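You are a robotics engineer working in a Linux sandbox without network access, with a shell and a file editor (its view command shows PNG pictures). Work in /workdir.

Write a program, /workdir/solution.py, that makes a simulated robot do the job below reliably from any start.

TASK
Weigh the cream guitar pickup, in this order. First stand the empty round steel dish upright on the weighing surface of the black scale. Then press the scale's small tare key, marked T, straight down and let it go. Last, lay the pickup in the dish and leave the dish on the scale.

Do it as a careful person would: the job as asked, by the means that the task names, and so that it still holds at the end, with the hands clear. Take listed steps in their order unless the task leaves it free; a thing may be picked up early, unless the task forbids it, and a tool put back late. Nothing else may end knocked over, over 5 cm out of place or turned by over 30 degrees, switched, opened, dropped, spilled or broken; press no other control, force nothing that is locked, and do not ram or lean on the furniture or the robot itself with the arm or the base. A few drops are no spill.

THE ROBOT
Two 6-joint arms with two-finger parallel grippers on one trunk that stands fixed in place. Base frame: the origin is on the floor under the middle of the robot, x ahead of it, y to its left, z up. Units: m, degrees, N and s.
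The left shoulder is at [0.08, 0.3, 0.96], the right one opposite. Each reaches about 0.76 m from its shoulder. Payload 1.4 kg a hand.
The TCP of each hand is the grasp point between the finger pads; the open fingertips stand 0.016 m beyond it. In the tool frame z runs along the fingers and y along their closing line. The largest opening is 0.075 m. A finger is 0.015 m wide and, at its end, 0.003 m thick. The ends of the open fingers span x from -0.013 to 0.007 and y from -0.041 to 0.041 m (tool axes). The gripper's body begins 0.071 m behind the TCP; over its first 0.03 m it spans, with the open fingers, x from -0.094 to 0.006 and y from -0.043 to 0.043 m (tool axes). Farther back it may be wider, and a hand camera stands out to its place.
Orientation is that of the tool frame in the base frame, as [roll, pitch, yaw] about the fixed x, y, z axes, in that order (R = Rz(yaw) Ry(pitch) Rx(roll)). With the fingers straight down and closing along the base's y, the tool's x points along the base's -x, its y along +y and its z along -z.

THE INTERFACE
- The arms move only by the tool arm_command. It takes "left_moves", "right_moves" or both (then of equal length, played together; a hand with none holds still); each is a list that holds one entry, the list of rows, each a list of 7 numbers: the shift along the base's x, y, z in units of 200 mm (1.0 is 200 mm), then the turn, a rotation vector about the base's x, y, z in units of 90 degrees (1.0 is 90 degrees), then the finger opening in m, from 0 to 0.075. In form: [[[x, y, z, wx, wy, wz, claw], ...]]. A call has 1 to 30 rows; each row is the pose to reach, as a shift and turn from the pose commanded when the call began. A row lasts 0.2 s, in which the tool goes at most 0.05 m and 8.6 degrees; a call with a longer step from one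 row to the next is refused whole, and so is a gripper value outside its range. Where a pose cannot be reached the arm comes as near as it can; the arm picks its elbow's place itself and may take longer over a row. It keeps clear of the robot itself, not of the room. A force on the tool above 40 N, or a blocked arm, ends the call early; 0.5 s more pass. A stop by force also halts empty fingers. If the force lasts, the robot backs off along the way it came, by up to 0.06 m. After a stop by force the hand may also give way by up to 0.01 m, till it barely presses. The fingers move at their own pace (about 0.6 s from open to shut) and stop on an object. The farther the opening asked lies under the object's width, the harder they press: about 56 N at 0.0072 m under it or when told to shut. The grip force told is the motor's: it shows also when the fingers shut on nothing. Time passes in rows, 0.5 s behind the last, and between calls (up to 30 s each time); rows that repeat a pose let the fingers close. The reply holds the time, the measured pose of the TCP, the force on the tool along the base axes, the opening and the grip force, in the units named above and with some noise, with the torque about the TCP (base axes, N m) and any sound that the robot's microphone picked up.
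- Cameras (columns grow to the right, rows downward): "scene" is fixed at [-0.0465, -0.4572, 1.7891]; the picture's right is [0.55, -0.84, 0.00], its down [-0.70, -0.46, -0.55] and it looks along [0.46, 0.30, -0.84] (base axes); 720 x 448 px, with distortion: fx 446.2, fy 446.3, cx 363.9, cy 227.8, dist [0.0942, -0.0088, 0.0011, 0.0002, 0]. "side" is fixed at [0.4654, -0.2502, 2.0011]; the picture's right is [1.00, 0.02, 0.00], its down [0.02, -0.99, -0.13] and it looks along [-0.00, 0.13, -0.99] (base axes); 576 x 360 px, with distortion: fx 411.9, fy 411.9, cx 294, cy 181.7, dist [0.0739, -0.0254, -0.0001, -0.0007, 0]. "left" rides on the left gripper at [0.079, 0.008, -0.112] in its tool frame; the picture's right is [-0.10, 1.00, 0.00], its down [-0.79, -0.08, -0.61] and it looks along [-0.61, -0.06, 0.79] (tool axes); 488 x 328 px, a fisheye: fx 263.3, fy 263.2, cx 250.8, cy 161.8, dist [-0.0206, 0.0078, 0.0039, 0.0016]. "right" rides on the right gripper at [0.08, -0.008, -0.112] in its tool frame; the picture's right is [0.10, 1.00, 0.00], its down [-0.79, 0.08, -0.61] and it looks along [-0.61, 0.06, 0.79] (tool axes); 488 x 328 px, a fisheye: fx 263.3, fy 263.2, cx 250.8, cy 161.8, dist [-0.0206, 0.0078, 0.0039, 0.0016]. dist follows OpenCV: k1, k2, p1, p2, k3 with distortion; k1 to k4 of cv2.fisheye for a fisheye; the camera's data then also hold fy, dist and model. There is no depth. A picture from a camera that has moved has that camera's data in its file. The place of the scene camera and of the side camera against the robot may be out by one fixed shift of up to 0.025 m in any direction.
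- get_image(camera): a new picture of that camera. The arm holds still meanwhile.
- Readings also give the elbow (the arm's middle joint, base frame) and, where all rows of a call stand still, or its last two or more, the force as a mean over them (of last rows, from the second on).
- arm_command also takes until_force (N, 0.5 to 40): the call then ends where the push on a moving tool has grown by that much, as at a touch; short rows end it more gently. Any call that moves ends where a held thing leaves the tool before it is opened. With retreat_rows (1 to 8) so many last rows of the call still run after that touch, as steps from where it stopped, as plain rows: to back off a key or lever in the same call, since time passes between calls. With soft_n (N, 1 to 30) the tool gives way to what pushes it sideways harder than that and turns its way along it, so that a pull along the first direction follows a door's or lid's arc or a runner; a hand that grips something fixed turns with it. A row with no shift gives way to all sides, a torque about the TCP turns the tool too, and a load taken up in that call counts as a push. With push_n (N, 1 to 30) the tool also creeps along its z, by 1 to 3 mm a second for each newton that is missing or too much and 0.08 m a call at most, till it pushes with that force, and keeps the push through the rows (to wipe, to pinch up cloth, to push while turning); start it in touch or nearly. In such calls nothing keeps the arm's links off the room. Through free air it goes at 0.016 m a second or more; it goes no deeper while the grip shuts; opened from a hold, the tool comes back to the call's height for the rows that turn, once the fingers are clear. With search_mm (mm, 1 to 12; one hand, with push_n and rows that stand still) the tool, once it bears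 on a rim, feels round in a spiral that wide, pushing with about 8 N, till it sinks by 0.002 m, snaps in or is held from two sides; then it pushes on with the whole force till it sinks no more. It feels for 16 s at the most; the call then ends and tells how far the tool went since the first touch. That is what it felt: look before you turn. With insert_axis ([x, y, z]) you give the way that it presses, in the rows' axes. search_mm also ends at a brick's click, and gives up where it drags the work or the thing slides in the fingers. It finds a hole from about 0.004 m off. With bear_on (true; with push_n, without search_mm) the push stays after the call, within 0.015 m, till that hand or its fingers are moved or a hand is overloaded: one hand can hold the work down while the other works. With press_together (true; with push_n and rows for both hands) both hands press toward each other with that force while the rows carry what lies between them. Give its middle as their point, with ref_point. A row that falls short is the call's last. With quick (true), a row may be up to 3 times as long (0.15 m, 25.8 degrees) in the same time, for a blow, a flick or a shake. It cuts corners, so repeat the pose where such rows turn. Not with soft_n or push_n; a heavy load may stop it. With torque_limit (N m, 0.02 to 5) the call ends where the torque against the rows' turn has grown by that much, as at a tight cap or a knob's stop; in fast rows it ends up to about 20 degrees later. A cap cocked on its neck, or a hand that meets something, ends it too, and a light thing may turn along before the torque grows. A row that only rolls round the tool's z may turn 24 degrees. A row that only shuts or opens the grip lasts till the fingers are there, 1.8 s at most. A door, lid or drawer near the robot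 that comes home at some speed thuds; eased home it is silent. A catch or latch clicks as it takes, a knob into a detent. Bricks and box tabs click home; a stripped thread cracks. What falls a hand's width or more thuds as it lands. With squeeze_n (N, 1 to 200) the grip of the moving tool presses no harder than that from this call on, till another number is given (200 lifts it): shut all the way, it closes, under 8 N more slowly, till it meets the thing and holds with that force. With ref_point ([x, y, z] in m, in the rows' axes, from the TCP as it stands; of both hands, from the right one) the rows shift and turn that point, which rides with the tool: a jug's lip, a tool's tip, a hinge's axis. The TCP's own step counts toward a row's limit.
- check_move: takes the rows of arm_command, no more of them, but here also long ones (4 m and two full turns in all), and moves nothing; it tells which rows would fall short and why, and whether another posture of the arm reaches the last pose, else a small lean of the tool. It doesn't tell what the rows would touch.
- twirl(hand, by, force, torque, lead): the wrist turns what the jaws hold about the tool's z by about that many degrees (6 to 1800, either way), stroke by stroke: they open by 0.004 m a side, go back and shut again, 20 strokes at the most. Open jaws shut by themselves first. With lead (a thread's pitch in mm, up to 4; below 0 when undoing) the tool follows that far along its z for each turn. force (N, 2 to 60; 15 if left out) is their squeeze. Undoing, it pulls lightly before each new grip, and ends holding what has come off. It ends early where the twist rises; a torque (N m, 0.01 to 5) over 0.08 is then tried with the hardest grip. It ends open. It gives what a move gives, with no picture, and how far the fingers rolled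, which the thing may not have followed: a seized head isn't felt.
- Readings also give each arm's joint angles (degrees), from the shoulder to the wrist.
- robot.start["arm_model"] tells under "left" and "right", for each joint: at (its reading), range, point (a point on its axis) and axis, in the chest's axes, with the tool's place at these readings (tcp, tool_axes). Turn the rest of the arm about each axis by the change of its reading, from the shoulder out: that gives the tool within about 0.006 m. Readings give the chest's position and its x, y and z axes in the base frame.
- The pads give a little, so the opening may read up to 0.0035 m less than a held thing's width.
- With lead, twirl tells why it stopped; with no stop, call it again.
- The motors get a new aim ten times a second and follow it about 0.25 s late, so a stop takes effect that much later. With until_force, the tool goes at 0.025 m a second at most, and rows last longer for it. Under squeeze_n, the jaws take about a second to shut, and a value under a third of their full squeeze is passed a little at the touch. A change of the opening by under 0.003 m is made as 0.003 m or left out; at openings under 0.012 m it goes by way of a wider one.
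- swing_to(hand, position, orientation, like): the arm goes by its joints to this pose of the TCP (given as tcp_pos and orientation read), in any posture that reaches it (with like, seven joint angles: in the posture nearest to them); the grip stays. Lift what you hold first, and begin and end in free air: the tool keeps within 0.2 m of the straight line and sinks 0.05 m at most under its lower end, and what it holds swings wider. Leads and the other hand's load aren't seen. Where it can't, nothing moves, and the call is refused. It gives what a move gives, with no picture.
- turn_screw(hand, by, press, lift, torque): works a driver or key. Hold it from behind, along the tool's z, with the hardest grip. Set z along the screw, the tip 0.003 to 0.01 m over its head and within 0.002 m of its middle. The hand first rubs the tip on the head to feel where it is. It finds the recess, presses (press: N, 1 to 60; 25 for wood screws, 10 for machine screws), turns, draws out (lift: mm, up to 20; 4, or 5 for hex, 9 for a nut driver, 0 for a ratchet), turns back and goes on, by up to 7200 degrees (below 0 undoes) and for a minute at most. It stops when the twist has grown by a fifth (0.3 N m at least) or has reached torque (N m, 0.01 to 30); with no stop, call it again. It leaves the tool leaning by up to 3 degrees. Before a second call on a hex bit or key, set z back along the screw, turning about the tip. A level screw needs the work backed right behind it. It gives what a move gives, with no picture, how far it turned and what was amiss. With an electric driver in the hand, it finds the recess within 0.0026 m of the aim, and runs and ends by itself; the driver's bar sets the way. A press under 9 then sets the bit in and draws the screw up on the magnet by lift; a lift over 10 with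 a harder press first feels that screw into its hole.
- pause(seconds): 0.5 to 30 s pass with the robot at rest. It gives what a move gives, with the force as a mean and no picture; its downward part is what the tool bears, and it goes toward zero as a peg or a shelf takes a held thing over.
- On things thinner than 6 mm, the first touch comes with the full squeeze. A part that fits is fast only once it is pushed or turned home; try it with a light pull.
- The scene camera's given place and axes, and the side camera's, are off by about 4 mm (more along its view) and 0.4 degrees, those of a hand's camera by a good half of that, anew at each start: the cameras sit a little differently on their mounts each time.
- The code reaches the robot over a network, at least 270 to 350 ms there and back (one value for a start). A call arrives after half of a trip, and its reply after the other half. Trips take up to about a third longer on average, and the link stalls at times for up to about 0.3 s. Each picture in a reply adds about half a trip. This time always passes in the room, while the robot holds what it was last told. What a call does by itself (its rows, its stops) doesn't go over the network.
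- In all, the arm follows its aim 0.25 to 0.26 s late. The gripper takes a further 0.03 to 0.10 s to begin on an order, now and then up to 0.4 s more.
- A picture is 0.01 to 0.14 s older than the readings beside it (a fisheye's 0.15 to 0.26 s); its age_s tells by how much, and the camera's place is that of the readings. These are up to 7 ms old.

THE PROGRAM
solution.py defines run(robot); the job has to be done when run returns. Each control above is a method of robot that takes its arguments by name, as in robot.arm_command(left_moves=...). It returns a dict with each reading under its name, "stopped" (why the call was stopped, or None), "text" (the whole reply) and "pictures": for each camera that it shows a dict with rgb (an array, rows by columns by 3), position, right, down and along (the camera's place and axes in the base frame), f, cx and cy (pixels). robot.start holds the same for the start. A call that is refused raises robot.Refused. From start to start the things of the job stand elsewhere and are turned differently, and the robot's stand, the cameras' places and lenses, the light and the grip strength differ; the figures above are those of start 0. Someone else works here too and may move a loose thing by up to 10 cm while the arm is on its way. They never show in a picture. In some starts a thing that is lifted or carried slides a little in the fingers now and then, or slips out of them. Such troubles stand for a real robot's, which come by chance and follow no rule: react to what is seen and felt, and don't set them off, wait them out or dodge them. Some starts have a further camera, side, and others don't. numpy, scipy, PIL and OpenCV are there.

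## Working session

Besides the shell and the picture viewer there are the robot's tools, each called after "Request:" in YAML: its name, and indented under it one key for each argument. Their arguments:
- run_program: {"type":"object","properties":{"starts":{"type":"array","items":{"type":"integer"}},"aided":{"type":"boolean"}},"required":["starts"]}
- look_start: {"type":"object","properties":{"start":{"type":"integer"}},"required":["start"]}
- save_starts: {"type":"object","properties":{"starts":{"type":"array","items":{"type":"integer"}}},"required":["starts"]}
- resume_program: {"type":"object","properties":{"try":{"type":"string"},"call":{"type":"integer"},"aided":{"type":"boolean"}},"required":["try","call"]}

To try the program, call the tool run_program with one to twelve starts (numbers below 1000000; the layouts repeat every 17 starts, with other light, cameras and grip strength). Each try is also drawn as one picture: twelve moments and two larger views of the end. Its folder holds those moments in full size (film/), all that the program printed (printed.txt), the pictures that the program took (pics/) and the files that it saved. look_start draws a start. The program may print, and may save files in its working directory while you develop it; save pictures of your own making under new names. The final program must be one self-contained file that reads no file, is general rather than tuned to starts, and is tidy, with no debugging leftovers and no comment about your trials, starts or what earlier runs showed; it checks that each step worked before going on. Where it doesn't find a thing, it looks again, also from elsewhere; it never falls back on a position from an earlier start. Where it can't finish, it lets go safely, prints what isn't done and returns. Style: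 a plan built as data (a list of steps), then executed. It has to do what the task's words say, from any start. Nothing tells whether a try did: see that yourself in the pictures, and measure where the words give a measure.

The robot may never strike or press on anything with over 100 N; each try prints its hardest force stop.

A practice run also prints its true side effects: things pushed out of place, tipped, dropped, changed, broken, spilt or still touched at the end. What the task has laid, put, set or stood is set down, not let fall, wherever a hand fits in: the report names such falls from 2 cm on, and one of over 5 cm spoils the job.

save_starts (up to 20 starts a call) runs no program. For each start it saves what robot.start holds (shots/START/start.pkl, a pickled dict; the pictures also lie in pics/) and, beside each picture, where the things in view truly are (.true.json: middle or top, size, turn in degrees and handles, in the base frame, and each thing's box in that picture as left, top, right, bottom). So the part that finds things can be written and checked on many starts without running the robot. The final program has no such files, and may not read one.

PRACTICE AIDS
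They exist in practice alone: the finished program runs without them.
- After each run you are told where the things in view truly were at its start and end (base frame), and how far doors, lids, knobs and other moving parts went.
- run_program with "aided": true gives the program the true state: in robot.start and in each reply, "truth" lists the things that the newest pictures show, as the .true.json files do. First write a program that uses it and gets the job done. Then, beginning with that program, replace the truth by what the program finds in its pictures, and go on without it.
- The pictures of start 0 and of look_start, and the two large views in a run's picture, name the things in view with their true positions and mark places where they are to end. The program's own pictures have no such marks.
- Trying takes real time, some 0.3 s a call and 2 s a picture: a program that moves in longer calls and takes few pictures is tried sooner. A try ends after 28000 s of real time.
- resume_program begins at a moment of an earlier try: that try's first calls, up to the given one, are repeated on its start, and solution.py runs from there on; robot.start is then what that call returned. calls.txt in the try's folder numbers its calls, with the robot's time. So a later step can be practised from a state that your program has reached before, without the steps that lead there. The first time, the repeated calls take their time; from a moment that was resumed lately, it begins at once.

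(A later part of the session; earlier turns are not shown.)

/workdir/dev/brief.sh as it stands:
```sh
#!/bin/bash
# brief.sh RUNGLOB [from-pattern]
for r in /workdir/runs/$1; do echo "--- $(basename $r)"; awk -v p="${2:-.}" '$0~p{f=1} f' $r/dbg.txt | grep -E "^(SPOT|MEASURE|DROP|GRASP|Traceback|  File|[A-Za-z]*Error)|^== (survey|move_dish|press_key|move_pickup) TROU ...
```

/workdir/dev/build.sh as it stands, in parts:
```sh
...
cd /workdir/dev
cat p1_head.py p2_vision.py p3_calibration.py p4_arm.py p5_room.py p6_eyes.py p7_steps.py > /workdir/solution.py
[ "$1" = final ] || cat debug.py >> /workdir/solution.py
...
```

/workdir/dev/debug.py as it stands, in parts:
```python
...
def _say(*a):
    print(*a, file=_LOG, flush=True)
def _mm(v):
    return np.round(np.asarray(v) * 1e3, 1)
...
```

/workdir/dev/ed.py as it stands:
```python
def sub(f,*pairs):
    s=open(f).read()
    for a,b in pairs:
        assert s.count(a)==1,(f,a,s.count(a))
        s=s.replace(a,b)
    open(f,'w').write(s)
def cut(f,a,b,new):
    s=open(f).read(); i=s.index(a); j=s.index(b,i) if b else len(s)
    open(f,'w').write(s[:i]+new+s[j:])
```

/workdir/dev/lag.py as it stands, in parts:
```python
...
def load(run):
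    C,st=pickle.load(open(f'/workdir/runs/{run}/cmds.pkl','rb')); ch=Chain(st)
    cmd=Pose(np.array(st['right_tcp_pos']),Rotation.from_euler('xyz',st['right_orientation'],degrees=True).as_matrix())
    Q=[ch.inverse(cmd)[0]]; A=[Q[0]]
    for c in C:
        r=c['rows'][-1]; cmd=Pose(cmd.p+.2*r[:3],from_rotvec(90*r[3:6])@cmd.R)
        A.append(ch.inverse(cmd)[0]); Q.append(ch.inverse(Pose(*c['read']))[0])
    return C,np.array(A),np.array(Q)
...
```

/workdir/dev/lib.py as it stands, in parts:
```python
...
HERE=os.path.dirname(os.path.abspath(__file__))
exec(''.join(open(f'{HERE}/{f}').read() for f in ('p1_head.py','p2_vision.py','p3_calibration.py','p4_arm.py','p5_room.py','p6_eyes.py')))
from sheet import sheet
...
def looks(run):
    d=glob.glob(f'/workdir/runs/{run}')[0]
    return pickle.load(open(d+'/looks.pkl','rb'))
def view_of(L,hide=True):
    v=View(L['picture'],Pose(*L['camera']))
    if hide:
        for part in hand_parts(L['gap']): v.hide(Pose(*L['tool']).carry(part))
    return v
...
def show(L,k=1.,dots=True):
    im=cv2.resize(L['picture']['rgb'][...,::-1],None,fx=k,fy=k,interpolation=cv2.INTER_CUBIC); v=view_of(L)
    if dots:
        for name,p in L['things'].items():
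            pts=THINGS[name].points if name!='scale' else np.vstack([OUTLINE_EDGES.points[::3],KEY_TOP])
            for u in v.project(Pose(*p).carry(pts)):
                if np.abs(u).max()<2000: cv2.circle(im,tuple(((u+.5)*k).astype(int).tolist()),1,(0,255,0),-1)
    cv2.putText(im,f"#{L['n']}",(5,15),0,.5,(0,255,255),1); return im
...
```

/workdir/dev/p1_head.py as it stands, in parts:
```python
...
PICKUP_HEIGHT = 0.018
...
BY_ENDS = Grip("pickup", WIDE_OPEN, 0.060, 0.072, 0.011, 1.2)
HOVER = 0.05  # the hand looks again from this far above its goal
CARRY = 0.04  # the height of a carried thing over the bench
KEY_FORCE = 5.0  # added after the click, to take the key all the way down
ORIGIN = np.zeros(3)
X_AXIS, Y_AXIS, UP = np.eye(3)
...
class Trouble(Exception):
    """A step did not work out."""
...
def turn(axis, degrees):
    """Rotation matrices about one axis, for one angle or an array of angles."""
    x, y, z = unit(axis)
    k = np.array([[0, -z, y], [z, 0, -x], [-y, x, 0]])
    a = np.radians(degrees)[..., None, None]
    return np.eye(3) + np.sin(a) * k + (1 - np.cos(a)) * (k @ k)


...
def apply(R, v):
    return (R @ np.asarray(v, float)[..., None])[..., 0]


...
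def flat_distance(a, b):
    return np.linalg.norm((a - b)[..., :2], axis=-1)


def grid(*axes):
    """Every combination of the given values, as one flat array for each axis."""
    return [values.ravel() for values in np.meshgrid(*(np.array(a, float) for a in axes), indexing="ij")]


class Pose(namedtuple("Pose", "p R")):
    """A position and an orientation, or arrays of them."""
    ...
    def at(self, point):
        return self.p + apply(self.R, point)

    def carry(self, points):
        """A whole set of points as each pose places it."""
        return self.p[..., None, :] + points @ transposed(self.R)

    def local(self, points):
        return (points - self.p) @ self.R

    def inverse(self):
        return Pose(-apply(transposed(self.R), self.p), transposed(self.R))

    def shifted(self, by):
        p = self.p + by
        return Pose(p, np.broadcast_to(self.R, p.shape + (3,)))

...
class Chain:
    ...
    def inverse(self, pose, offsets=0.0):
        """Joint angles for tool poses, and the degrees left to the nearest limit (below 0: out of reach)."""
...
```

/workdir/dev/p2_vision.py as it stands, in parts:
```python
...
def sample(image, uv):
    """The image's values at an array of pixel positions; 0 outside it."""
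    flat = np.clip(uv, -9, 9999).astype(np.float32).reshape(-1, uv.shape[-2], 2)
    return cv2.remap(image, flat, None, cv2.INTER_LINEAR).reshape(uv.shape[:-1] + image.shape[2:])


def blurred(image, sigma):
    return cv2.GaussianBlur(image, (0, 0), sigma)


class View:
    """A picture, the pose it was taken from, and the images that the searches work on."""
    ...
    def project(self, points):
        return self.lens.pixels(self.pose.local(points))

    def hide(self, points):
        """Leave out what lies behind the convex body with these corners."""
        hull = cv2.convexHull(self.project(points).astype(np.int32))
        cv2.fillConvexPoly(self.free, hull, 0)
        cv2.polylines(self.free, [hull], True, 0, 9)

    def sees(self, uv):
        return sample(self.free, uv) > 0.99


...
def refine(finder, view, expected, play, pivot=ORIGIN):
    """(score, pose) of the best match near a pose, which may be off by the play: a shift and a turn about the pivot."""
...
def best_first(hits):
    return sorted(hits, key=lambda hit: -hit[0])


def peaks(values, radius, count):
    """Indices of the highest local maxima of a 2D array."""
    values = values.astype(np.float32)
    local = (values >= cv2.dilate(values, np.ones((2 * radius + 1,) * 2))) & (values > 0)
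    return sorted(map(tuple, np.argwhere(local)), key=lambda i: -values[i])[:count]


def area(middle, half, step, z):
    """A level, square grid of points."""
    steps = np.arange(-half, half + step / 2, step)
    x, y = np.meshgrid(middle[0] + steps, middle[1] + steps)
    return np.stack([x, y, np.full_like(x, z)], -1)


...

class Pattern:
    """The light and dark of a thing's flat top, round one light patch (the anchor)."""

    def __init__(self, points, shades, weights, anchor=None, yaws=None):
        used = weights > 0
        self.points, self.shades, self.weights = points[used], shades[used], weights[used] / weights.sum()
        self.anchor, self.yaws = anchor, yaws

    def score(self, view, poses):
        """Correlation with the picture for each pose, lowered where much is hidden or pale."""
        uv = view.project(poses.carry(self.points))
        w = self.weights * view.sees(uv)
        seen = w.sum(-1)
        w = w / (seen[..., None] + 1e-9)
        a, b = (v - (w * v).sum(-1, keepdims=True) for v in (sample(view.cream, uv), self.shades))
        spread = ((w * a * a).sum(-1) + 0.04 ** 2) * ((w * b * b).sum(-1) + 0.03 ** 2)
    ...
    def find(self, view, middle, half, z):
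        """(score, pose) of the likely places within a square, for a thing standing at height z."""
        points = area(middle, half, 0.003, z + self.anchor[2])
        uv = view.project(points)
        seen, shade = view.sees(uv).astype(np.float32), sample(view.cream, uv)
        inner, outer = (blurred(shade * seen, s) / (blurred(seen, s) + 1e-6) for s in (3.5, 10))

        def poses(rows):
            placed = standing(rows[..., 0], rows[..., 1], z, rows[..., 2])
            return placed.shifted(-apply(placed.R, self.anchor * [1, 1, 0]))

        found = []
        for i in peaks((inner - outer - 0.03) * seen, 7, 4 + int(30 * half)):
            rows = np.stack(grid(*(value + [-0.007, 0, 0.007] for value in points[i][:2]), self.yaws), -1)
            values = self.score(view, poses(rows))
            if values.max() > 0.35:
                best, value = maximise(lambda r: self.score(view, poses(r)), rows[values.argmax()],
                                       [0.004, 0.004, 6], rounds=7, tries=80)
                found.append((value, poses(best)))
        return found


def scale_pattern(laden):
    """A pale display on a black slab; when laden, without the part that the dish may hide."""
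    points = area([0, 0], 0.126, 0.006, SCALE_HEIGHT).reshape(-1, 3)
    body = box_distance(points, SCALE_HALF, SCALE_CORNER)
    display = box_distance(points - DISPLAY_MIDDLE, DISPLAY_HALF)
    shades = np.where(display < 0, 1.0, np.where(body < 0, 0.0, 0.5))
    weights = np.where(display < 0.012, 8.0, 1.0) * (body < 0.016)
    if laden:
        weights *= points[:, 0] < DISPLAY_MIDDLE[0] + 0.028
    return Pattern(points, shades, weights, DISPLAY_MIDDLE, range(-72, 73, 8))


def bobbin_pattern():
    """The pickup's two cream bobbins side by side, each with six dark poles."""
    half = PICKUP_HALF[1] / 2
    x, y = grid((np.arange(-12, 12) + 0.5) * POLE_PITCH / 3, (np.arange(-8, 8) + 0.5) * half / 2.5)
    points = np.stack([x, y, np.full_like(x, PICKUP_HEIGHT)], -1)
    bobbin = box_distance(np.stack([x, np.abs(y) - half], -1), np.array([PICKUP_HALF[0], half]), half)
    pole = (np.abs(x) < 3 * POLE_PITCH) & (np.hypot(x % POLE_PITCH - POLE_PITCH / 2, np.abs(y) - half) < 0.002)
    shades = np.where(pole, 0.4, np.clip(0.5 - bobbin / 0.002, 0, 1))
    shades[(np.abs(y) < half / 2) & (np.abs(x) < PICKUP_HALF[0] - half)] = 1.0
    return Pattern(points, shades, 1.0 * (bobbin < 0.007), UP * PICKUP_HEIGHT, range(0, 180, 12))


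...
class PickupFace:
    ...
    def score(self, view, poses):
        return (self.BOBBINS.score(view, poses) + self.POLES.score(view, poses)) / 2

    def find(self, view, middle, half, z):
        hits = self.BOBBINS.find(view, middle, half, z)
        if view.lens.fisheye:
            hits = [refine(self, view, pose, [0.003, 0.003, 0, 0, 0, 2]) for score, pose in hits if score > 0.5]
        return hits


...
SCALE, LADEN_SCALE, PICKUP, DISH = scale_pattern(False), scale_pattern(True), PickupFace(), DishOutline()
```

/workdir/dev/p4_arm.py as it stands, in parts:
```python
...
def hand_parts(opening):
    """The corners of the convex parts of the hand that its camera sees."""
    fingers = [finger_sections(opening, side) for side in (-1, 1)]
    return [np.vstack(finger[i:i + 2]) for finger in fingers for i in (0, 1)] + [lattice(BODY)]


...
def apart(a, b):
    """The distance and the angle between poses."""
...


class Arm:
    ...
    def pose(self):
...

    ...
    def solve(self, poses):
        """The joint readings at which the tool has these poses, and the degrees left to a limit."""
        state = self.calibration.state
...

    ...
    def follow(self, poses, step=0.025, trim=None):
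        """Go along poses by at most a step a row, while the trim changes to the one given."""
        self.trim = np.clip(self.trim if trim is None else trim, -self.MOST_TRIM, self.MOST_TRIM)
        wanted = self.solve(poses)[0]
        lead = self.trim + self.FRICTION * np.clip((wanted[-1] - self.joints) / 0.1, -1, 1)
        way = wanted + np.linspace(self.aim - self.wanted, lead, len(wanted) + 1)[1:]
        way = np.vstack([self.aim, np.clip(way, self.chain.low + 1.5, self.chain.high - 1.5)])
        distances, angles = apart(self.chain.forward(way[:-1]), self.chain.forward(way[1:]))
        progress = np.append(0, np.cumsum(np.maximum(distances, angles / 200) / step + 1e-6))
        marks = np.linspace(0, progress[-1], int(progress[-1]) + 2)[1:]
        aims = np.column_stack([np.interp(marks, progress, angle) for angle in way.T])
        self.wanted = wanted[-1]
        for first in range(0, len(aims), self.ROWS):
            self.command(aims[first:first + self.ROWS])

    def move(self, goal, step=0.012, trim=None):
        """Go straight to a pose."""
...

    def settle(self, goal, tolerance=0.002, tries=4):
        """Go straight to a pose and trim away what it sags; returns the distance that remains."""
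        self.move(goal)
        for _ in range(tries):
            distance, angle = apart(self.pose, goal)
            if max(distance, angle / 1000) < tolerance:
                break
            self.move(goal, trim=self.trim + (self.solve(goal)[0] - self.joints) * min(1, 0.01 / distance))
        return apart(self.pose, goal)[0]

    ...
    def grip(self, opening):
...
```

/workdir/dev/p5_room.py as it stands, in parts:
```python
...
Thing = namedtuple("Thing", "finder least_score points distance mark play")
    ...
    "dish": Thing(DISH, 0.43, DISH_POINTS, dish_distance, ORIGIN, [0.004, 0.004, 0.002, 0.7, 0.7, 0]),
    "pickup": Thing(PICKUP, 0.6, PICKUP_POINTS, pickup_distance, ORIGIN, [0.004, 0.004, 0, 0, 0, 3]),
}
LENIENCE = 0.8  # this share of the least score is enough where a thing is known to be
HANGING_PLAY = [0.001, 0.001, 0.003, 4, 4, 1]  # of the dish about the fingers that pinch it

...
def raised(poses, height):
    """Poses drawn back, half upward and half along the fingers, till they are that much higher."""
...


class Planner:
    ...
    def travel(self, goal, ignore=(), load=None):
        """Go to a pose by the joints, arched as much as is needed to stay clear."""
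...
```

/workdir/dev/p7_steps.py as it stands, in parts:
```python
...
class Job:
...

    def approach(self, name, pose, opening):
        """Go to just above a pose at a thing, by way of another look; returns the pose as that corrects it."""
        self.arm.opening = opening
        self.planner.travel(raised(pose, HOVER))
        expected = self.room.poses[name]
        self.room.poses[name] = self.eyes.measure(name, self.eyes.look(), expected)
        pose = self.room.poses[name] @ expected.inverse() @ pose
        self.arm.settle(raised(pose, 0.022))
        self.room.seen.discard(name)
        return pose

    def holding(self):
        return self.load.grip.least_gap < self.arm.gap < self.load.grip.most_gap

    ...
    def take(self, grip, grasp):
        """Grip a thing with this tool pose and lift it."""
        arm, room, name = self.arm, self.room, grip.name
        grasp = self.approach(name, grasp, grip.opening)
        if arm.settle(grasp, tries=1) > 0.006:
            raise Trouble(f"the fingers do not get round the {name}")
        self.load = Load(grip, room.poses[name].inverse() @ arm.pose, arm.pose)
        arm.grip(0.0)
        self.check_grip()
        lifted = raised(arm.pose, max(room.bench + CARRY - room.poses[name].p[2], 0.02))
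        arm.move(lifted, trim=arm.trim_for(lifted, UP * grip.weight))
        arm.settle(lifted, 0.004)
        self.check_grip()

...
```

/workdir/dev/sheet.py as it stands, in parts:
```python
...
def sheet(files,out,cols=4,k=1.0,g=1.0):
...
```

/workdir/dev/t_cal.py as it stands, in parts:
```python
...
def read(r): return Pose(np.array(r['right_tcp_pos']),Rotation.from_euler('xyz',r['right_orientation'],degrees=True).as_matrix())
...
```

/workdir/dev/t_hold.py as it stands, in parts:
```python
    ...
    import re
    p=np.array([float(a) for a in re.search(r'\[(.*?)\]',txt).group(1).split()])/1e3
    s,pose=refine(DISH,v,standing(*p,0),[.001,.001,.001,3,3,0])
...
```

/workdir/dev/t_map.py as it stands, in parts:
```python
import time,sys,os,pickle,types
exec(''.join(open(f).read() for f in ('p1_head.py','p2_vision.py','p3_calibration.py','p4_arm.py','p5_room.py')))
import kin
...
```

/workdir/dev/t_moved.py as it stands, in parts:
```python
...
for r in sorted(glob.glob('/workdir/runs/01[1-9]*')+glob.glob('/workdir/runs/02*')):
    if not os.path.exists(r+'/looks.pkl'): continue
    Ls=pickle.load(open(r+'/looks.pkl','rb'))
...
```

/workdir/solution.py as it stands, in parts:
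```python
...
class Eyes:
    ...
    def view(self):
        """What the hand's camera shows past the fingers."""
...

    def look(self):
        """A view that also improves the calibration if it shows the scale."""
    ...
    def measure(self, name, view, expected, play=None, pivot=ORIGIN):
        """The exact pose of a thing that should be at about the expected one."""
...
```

View /workdir/view/h.png

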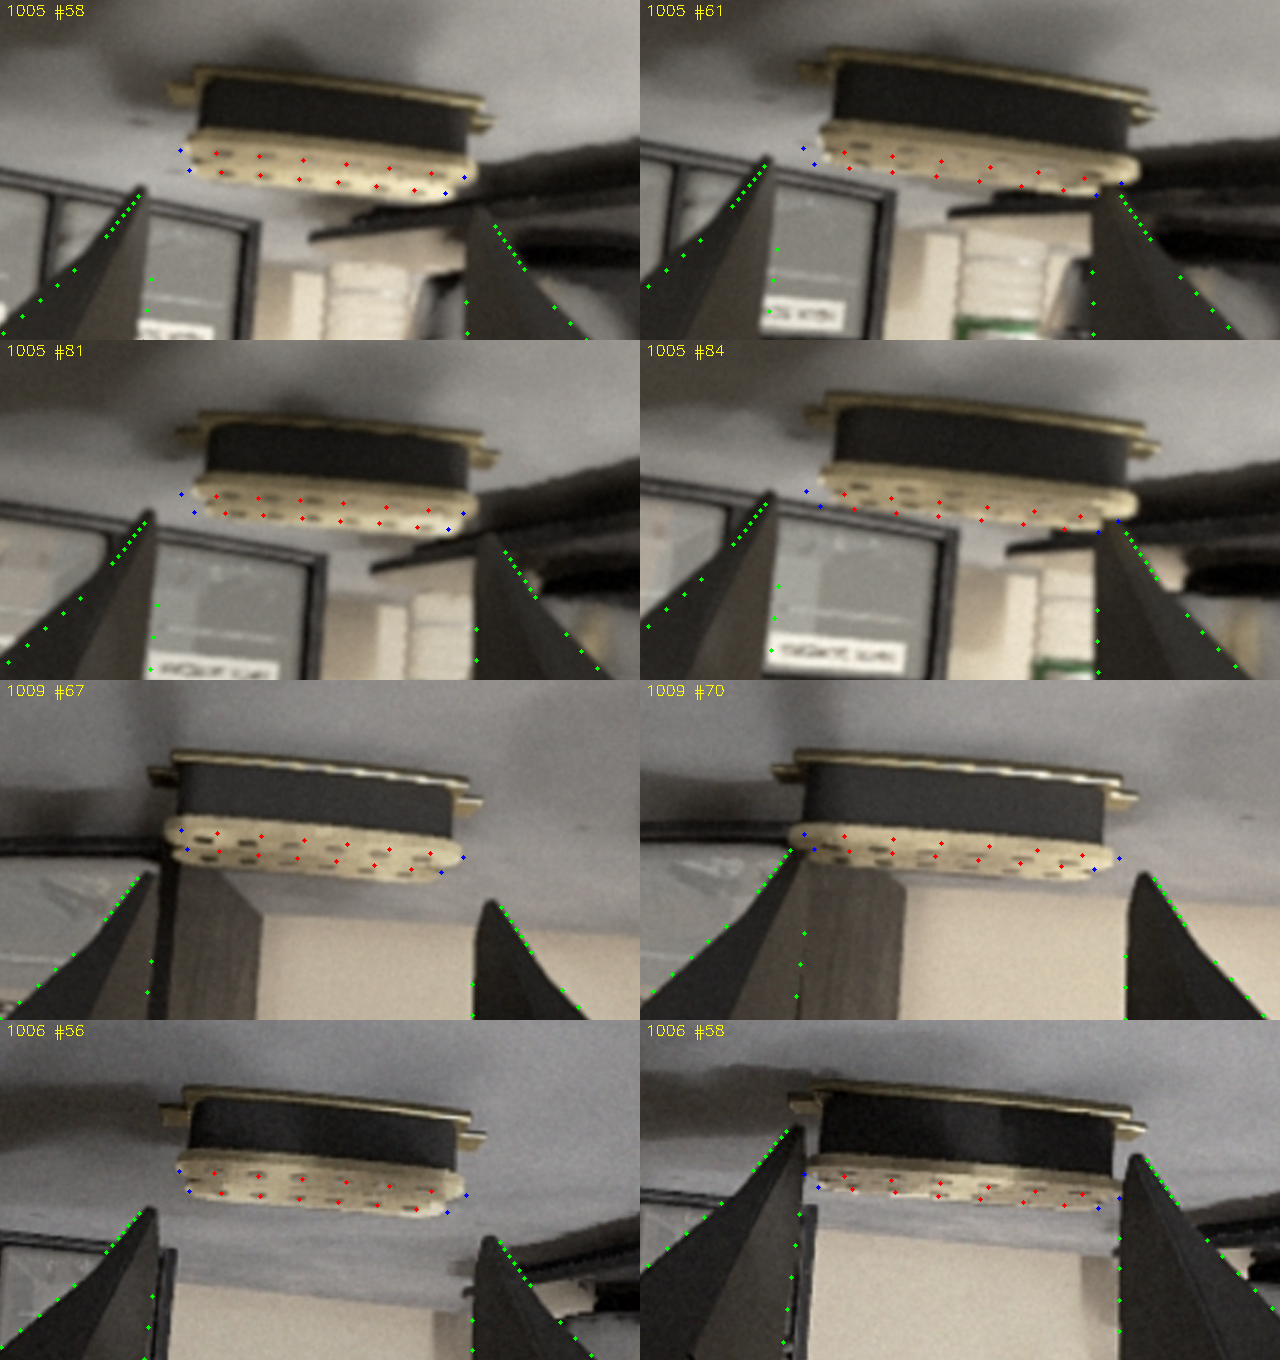

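```bash
cd /workdir/runs/021_start1005; awk '/== move_pickup/{f=1} f' dbg.txt | cut -c1-170 | sed -n 18,50p; cd /workdir/dev; python3 - <<'E'
from lib import *
Ls=[L for L in looks('021_start1005') if L['n'] in (65,67,70,73)]
sheet([show(L,1.3) for L in Ls],'/workdir/view/s.png',2)
E
```

```text
 settle 13.5 trim [-0.1  0.7 -0.   1.   0.2 -0.6] q [ -6.7  29.1  87.8  17.6  60.6 -28.9]
LOW down 13.5 #61 score 0.45 shift in tool axes [ 4.6  2.  -5.3] yaw -2.0 top in tool [12.2  5.6  7.8] ends [-28.7  40. ]
== take TROUBLE the fingers do not get round the pickup
== move_pickup TROUBLE the fingers do not get round the pickup
== recover
  #62 t142 n3 g[ 577.6 -299.2  934.4] e[0.8 0.2 1.9] a0.5 F[ 1.2 -1.   0.9] gap 74.5/0   
  #63 t144 n6 g[ 558.6 -311.9  984.4] e[-1.3  0.3 -3.9] a0.4 F[ 0.7  0.7 -2.7] gap 74.5/0   
== move_pickup
  #64 t147 n9 g[ 537.2 -294.5  998.3] e[-0.  -0.8 -0.8] a0.4 F[-5.9 -0.7 -2.2] gap 74.5/0   
LOOK #65 scale_seen True weight None q [-0.2 -0.6  1.3  3.6 -0.4 -2.2] scale [ 574.1 -141.4  902.3] -1.0 slack [-0.3 -0.6  0.5]
SPOT pickup [ 567.7 -275.2  902.3] 122.0 score 0.63 ERR [-11.1  17.1   0. ] yaw -0.1 true tilt 0
GRASP cost 1.4 Grip(name='pickup', opening=0.075, least_gap=0.06, most_gap=0.072, release=0.011, weight=1.2)
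== take
== approach
  #66 t155 n8 g[ 545.1 -289.3  973.8] e[-0.9  0.2 -2.4] a0.3 F[2.4 0.  0. ] gap 74.5/0   
LOOK #67 scale_seen True weight False q [-0.2 -0.9  1.4  3.7 -0.4 -2.2] scale [ 573.6 -141.7  902.9] -1.0 slack [-0.2  0.3  0.5]
MEASURE #67 pickup score 0.77 [ 579.2 -292.9  902.3] tilt 0.0 vs expected [ 11.5 -17.7   0. ] [ 0.  0. -0.] ERR [ 1.2 -0.1 -0.6] yaw -0.1 true tilt 0
  #68 t158 n4 g[ 565.2 -301.6  945.8] e[-1.6  1.5 -1.4] a0.1 F[-5.9  2.1 -2. ] gap 74.5/0   
  #69 t159 n1 g[ 565.2 -301.6  945.8] e[ 0.6 -0.1  0.8] a0.2 F[-5.1  1.6 -2.2] gap 74.5/0   
 settle 1.0 trim [-0.1  0.3 -0.7  0.4 -0.  -0.2] q [ -5.   31.2  77.5  33.4  67.5 -28.2]
LOW 22mm #70 score 0.62 shift in tool axes [ 1.4 -0.5 -1.2] yaw 0.5 top in tool [ 6.  -0.  29.3] ends [-34.1  34. ]
  #71 t162 n3 g[ 572.  -297.4  923.8] e[ 6.  -1.8 14.5] a2.0 F[-3.1 -1.3  4.3] gap 74.5/0   
  #72 t163 n1 g[ 572.  -297.4  923.8] e[ 9.5  0.7 13.8] a3.1 F[ 4.  -2.6  6.5] gap 74.5/0   
 settle 16.8 trim [-0.   0.7  0.2  0.3  0.1 -0.1] q [ -4.6  32.6  78.9  27.3  66.8 -27.1]
LOW down 16.8 #73 score 0.57 shift in tool axes [-4.4 -2.3  4.1] yaw -2.1 top in tool [ 7.3  2.4 16.8] ends [-31.9  36.8]
== take TROUBLE the fingers do not get round the pickup
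== move_pickup TROUBLE the fingers do not get round the pickup
== recover
  #74 t166 n3 g[ 581.5 -296.7  937.6] e[0.8 0.6 1.7] a0.4 F[-1.2  0.4 -0.6] gap 74.5/0   
  #75 t168 n6 g[ 564.6 -306.8  987.6] e[-0.2  1.9 -4.6] a0.4 F[ 1.1  1.9 -1.8] gap 74.5/0   
== move_pickup
  #76 t171 n8 g[ 536.7 -293.8  998.5] e[-0.5 -0.6 -0.5] a0.1 F[-5.2 -0.8 -3.2] gap 74.5/0   
LOOK #77 scale_seen True weight None q [-0.2 -0.8  1.4  3.6 -0.4 -2.2] scale [ 573.8 -141.2  902.6] -0.9 slack [-0.1 -0.7  0.4]
```

View /workdir/view/s.png

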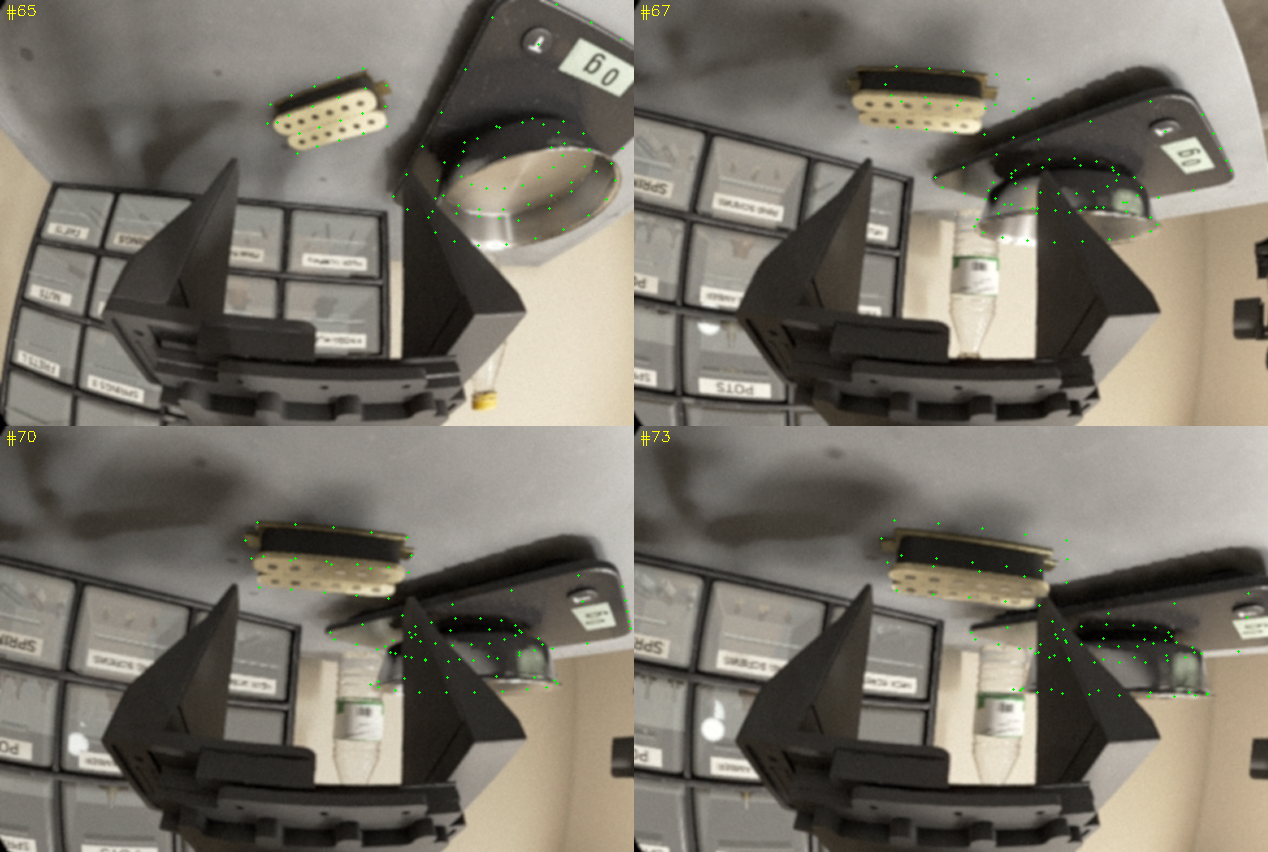

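```bash
cd /workdir/dev; python3 - <<'E'
from lib import *
L=[L for L in looks('021_start1005') if L['n']==65][0]
v=view_of(L); near=Pose(*L['things']['pickup']).p; z=L['things']['scale'][0][2]
print(near, PICKUP.score(v,Pose(*L['things']['pickup'])))
for s,p in PICKUP.BOBBINS.find(v,near,0.13,z):
    r=refine(PICKUP,v,p,[0.003,0.003,0,0,0,2])
    print(round(s,2),p.p*1e3,round(p.yaw,1),'->',round(r[0],2),r[1].p*1e3)
pts=area(near,.13,.003,z+.018); uv=v.project(pts)
seen,shade=v.sees(uv).astype(np.float32),sample(v.cream,uv)
inner,outer=(blurred(shade*seen,s)/(blurred(seen,s)+1e-6) for s in (3.5,10))
for i in peaks((inner-outer-0.03)*seen,7,7): print(pts[i]*1e3,(inner-outer)[i])
E
```

```text
[ 0.58 -0.29  0.9 ] 0.8432516271708954
0.48 [ 614.27 -151.02  902.33] 145.4 -> 0.29 [ 613.21 -150.09  902.33]
0.56 [ 567.19 -275.3   902.33] 121.5 -> 0.63 [ 567.68 -275.22  902.33]
0.43 [ 448.2  -170.07  902.33] 89.0 -> 0.28 [ 448.67 -169.47  902.33]
0.6 [ 503.23 -258.56  902.33] -1.3 -> 0.4 [ 501.54 -257.58  902.33]
0.54 [ 667.21 -283.56  902.33] 88.1 -> 0.34 [ 665.43 -281.46  902.33]
0.38 [ 527.43 -342.72  902.33] 31.0 -> 0.23 [ 525.59 -339.22  902.33]
[ 620.76 -162.65  920.33] 0.46718836
[ 572.76 -273.65  920.33] 0.32997322
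[ 449.76 -162.65  920.33] 0.27579212
[ 488.76 -162.65  920.33] 0.25103235
[ 485.76 -258.65  920.33] 0.20973206
[ 665.76 -285.65  920.33] 0.14066648
[ 533.76 -348.65  920.33] 0.070957184
```

```bash
cd /workdir/dev; python3 - <<'E'
from ed import *
sub('p2_vision.py',
('''    """The light and dark of a thing's flat top, round one light patch (the anchor)."""

    def __init__(self, points, shades, weights, anchor=None, yaws=None):
        used = weights > 0
        self.points, self.shades, self.weights = points[used], shades[used], weights[used] / weights.sum()
        self.anchor, self.yaws = anchor, yaws
''','''    """The light and dark of a thing's flat top, round one light patch (the anchor)."""

    def __init__(self, points, shades, weights, anchor=None, yaws=None):
        used = weights > 0
        self.points, self.shades, self.weights = points[used], shades[used], weights[used] / weights.sum()
        self.anchor, self.yaws = anchor, yaws
'''),
('''            rows = np.stack(grid(*(value + [-0.007, 0, 0.007] for value in points[i][:2]), self.yaws), -1)
''','''            along, across, yaws = grid(np.arange(-3, 4) * 0.007, (-0.007, 0, 0.007), self.yaws)
            shifts = np.stack([along, across, 0 * along] if self.lengthwise else [across, along, 0 * along], -1)
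            rows = np.column_stack([(points[i] + apply(turn(UP, yaws), shifts))[:, :2], yaws])
'''))
s=open('p2_vision.py').read()
s=s.replace('''            along, across, yaws = grid(np.arange(-3, 4) * 0.007, (-0.007, 0, 0.007), self.yaws)
            shifts = np.stack([along, across, 0 * along] if self.lengthwise else [across, along, 0 * along], -1)
            rows = np.column_stack([(points[i] + apply(turn(UP, yaws), shifts))[:, :2], yaws])
''','''            rows = np.append(points[i][:2], 0) + self.trials
''').replace('''weights, anchor=None, yaws=None):''','''weights, anchor=None, trials=None):''').replace('''        self.anchor, self.yaws = anchor, yaws
''','''        self.anchor, self.trials = anchor, trials
''').replace('''class Pattern:
    """The light and dark of a thing's flat top, round one light patch (the anchor)."""
''','''def trials(reach, yaws):
    """Rows of x, y and yaw to try at a light spot, which may lie off the middle of the patch by the reach."""
    x, y, yaws = grid(*(np.arange(-most, most + 1e-6, 0.007) for most in reach), yaws)
    return np.column_stack([apply(turn(UP, yaws), np.stack([x, y, 0 * x], -1))[:, :2], yaws])


class Pattern:
    """The light and dark of a thing's flat top, round one light patch (the anchor)."""
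''').replace("DISPLAY_MIDDLE, range(-72, 73, 8))","DISPLAY_MIDDLE, trials((0.007, 0.014), range(-72, 73, 8)))").replace('''    return Pattern(points, shades, 1.0 * (bobbin < 0.007), UP * PICKUP_HEIGHT, range(0, 180, 12))''','''    return Pattern(points, shades, 1.0 * (bobbin < 0.007), UP * PICKUP_HEIGHT, trials((0.021, 0.007), range(0, 180, 12)))''')
open('p2_vision.py','w').write(s)
E
cat > t_pf.py <<'E'
import sys,os
src=sys.argv[1]
import pickle,glob,time
exec(''.join(open(f'{src}/{f}').read() for f in ('p1_head.py','p2_vision.py','p3_calibration.py','p4_arm.py','p5_room.py','p6_eyes.py')))
import re
out=[]
for d in sorted(glob.glob('/workdir/runs/01[5-6]_*')+glob.glob('/workdir/runs/02[01]_*')):
    lines=open(d+'/dbg.txt').read().split('\n'); ns={}
    for a,b in zip(lines,lines[1:]):
        if a.startswith('LOOK') and b.startswith('SPOT pickup') and 'None' not in b:
            ns[int(re.search(r'#(\d+)',a).group(1))]=np.array(re.search(r'\[(.*?)\]',b).group(1).split(),float)/1e3
    for L in pickle.load(open(d+'/looks.pkl','rb')):
        if L['n'] not in ns: continue
        v=View(L['picture'],Pose(*L['camera']))
        for part in hand_parts(L['gap']): v.hide(Pose(*L['tool']).carry(part))
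        p=ns[L['n']]; t0=time.time()
        for k,off in enumerate(([.01,-.02,0],[-.0215,.0115,0])):
            hits=best_first(PICKUP.find(v,p+off,.13,p[2]))
            other=[s for s,q in hits if flat_distance(q.p,hits[0][1].p)>.04]
            print(d[-13:],L['n'],k,'%.2f'%(hits[0][0] if hits else 0),'%.1f'%(flat_distance(hits[0][1].p,p)*1e3 if hits else 99),'%.2f'%max(other,default=0),'%.1f'%(time.time()-t0),flush=True)
E
(OMP_NUM_THREADS=1 python3 t_pf.py old4 > /tmp/pf_old.txt &  OMP_NUM_THREADS=1 python3 t_pf.py . > /tmp/pf_new.txt; wait)
for f in old new; do echo $f; wc -l < /tmp/pf_$f.txt; awk '$4<0.7||$5>3||$6>0.5' /tmp/pf_$f.txt; awk '{s+=$7}END{print s/NR}' /tmp/pf_$f.txt; done
```

```text
old
276
/015_start117 11 0 0.69 0.2 0.41 0.4
/015_start117 11 1 0.69 0.2 0.41 1.0
/016_start125 67 1 0.84 10.4 0.32 0.8
/016_start137 11 0 0.69 0.1 0.33 0.5
/016_start137 11 1 0.69 0.1 0.33 1.0
/016_start137 52 0 0.67 0.1 0.36 0.8
/016_start137 52 1 0.67 0.0 0.36 1.3
/016_start142 11 0 0.62 0.0 0.43 0.8
/016_start142 11 1 0.62 0.0 0.43 1.5
/016_start142 58 0 0.66 0.0 0.36 0.6
/016_start142 58 1 0.66 0.1 0.45 1.3
020_start1004 11 0 0.68 0.1 0.34 0.5
020_start1004 11 1 0.68 0.0 0.34 0.9
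020_start1004 57 0 0.68 0.0 0.38 0.8
020_start1004 57 1 0.68 0.0 0.38 1.4
021_start1004 11 0 0.69 0.0 0.35 0.4
021_start1004 11 1 0.69 0.1 0.35 0.8
021_start1004 56 0 0.67 0.1 0.41 0.6
021_start1004 56 1 0.67 0.1 0.41 1.1
021_start1005 65 0 0.89 20.7 0.40 0.8
021_start1005 65 1 0.89 20.7 0.47 1.5
0.913406
new
276
/015_start117 11 0 0.69 0.1 0.48 0.7
/015_start117 11 1 0.69 0.2 0.41 1.2
/016_start125 67 0 0.84 10.4 0.37 0.3
/016_start125 67 1 0.84 10.4 0.35 0.7
/016_start137 11 0 0.69 0.1 0.33 0.6
/016_start137 11 1 0.69 0.1 0.33 1.0
/016_start137 52 0 0.67 0.0 0.36 0.9
/016_start137 52 1 0.67 0.0 0.36 1.5
/016_start142 11 0 0.62 0.0 0.37 0.9
/016_start142 11 1 0.62 0.0 0.43 1.6
/016_start142 58 0 0.66 0.0 0.36 0.8
/016_start142 58 1 0.66 0.0 0.45 1.7
020_start1004 11 0 0.68 0.0 0.34 0.5
020_start1004 11 1 0.69 0.1 0.34 1.1
020_start1004 57 0 0.68 0.0 0.38 0.8
020_start1004 57 1 0.68 0.0 0.38 1.5
021_start1004 11 0 0.69 0.0 0.35 0.4
021_start1004 11 1 0.69 0.0 0.35 0.9
021_start1004 56 0 0.67 0.0 0.41 0.8
021_start1004 56 1 0.67 0.1 0.41 1.5
021_start1005 65 0 0.89 20.7 0.47 0.8
021_start1005 65 1 0.89 20.7 0.47 1.4
1.00616
```

```bash
cd /workdir/runs; python3 - <<'E'
import glob,re,numpy as np
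for name in ('dish','pickup'):
  rows=[]
  for d in sorted(glob.glob('01[5-6]_*')+glob.glob('020_*')):
    L=open(d+'/dbg.txt').read().split('\n')
    for i,l in enumerate(L):
        if l.startswith('MEASURE') and f' {name} ' in l and any(x.startswith('== approach') for x in L[i-4:i]):
            j=i+1
            while not L[j].startswith(' settle'): j+=1
            e=lambda s:np.array(re.search(r' e\[(.*?)\]',s).group(1).split(),float)
            if 'e[' in L[j+1]: rows.append((e(L[j-1]),e(L[j+1]),j-i-1))
  A=np.array([r[0] for r in rows]);B=np.array([r[1] for r in rows]); ok=np.linalg.norm(B,axis=1)<9
  print(name,len(rows),ok.sum(),'calls',np.mean([r[2] for r in rows]),'at22',A.std(0).round(1),'first',B[ok].mean(0).round(1),B[ok].std(0).round(1),np.sort(np.linalg.norm(B[ok],axis=1)).round(1))
E
```

```text
dish 36 36 calls 1.9444444444444444 at22 [1.  0.7 1.1] first [0.2 0.2 0.9] [1.  1.  1.5] [0.4 0.7 0.8 0.8 1.2 1.2 1.3 1.3 1.4 1.5 1.5 1.6 1.6 1.6 1.6 1.6 1.8 1.9
 1.9 2.  2.1 2.1 2.3 2.3 2.3 2.4 2.5 2.7 2.8 2.8 3.1 3.1 3.4 3.7 4.  4.4]
pickup 44 38 calls 1.6818181818181819 at22 [0.7 0.7 0.9] first [-0.1  0.1  0.9] [1.1 0.9 2.2] [0.2 0.6 0.7 0.8 0.8 0.9 1.  1.1 1.2 1.2 1.2 1.2 1.2 1.2 1.3 1.5 1.5 1.5
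 1.7 1.8 1.8 1.8 1.8 1.9 1.9 1.9 2.  2.5 2.5 3.  3.7 3.9 4.1 4.9 5.7 5.7
 5.9 6.3]
```

```bash
cd /workdir/dev; python3 - <<'E'
from ed import *
sub('p4_arm.py',
('''        self.trim = np.clip(self.trim if trim is None else trim, -self.MOST_TRIM, self.MOST_TRIM)
        wanted = self.solve(poses)[0]
        lead = self.trim + self.FRICTION * np.clip((wanted[-1] - self.joints) / 0.1, -1, 1)
        way = wanted + np.linspace(self.aim - self.wanted, lead, len(wanted) + 1)[1:]
''','''        wanted, before = self.solve(poses)[0], self.trim
        self.trim = np.clip(before if trim is None else trim, -self.MOST_TRIM, self.MOST_TRIM)
        lead = self.FRICTION * np.clip((wanted[-1] - self.joints) / 0.1, -1, 1)
        way = wanted + lead + np.linspace(before, self.trim, len(wanted) + 1)[1:]
'''),
('''    def settle(self, goal, tolerance=0.002, tries=4):
        """Go straight to a pose and trim away what it sags; returns the distance that remains."""
        self.move(goal)
        for _ in range(tries):
            distance, angle = apart(self.pose, goal)
            if max(distance, angle / 1000) < tolerance:
''','''    def settle(self, goal, tolerance=0.002, tries=4, most=np.inf):
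        """Go straight to a pose and trim away a sag of at most so much; returns the distance that remains."""
        self.move(goal, 0.006)
        for _ in range(tries):
            distance, angle = apart(self.pose, goal)
            if max(distance, angle / 1000) < tolerance or distance > most:
'''))
cut('p7_steps.py','    def approach(self','    def holding(self)','''    def approach(self, grip, grasp):
        """Bring the open fingers round a thing; another look on the way corrects the grasp."""
        arm, poses, name = self.arm, self.room.poses, grip.name
        hold = poses[name].inverse() @ grasp
        arm.opening = grip.opening
        self.planner.travel(raised(grasp, HOVER))
        poses[name] = self.eyes.measure(name, self.eyes.look(), poses[name])
        self.room.seen.discard(name)
        arm.settle(raised(poses[name] @ hold, JUST_ABOVE))
        if not (self.straddle(hold) if grip is BY_ENDS else self.descend(poses[name] @ hold)):
            raise Trouble(f"the fingers do not get round the {name}")

    def descend(self, grasp):
        """Go down to a grasp; tells whether the fingers got there."""
        return self.arm.settle(grasp, tries=1, most=0.009) < 0.006

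    def straddle(self, hold):
        """The pickup's ends leave little room: centre the fingers by sight, and again if one comes down on its top."""
        arm, poses = self.arm, self.room.poses
        tool = arm.goal
        for _ in range(3):
            top = refine(PICKUP, self.eyes.view(), poses["pickup"], GRAZING_PLAY)[1].at(UP * PICKUP_HEIGHT)
            poses["pickup"] = poses["pickup"].shifted(tool.R[:, 1] * np.clip(tool.local(top)[1], -0.003, 0.003))
            arm.settle(raised(poses["pickup"] @ hold, JUST_ABOVE))
            if self.descend(poses["pickup"] @ hold):
                return True
            tool = arm.pose
        return False

''')
sub('p7_steps.py',('''        grasp = self.approach(name, grasp, grip.opening)
        if arm.settle(grasp, tries=1) > 0.006:
            raise Trouble(f"the fingers do not get round the {name}")
''','''        self.approach(grip, grasp)
'''))
sub('p1_head.py',('''CARRY = 0.04 ''','''JUST_ABOVE = 0.022  # and pauses this far above it
CARRY = 0.04 '''))
sub('p5_room.py',('''HANGING_PLAY =''','''GRAZING_PLAY = [0.002, 0.002, 0.002, 0, 0, 1]  # of the pickup, seen from just above
HANGING_PLAY ='''),('Thing(PICKUP, 0.6,','Thing(PICKUP, 0.55,'))
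E
cat >> debug.py <<'E'
_refine = refine
def refine(finder, view, expected, play, pivot=ORIGIN):
    s, p = _refine(finder, view, expected, play, pivot)
    if play is GRAZING_PLAY:
        _say(f"GRAZE score {s:.2f} shift in camera axes {_mm((p.p - expected.p) @ view.pose.R)}")
    return s, p
E
sed -i 's/(SPOT|MEASURE|DROP|GRASP|/(SPOT|MEASURE|DROP|GRASP|GRAZE|/' brief.sh; ./build.sh; grep -n "" /workdir/solution.py | awk 'length>126' | grep -v _say | head
```

```text
1485 /workdir/solution.py
1428:    _CMD.append(dict(n=arm.robot.n, rows=np.array(rows), k=k, read=tuple(arm.read_pose), joints=r["right_joint angles"], F=r["right_ft_force"], T=r["right_ft_torque"], gap=r["right_finger_gap"], stopped=r["stopped"], t=r["time"]))
1429:    extra = [l for l in r["text"].split("\n") if not l.startswith(("left_", "right_", "right joints", "left joints", "chest", "time", "truth")) and l.strip()]
1438:    return f"ERR {_mm(room.poses['scale'].local(mid) - PAN_MIDDLE + pan['top'] - t['centre'])} yaw {wrapped(pose.yaw - room.poses['scale'].yaw - t.get('yaw', 0), 180):.1f} true tilt {t.get('tilt')}"
1445:    _REC.append(dict(n=eyes.robot.n, picture=eyes._last, joints=eyes.arm.joints, state=c.state.copy(), camera=tuple(view.pose), tool=tuple(eyes.arm.pose), gap=eyes.arm.gap, truth=copy.deepcopy(_TRUTH), things={k: tuple(v) for k, v in eyes.room.poses.items()}))
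1454:_wrap(Eyes, "picture", _picture); _wrap(Eyes, "look", _look); _wrap(Eyes, "spot", _spot); _wrap(Eyes, "measure", _near); _wrap(Eyes, "view", _view)
```

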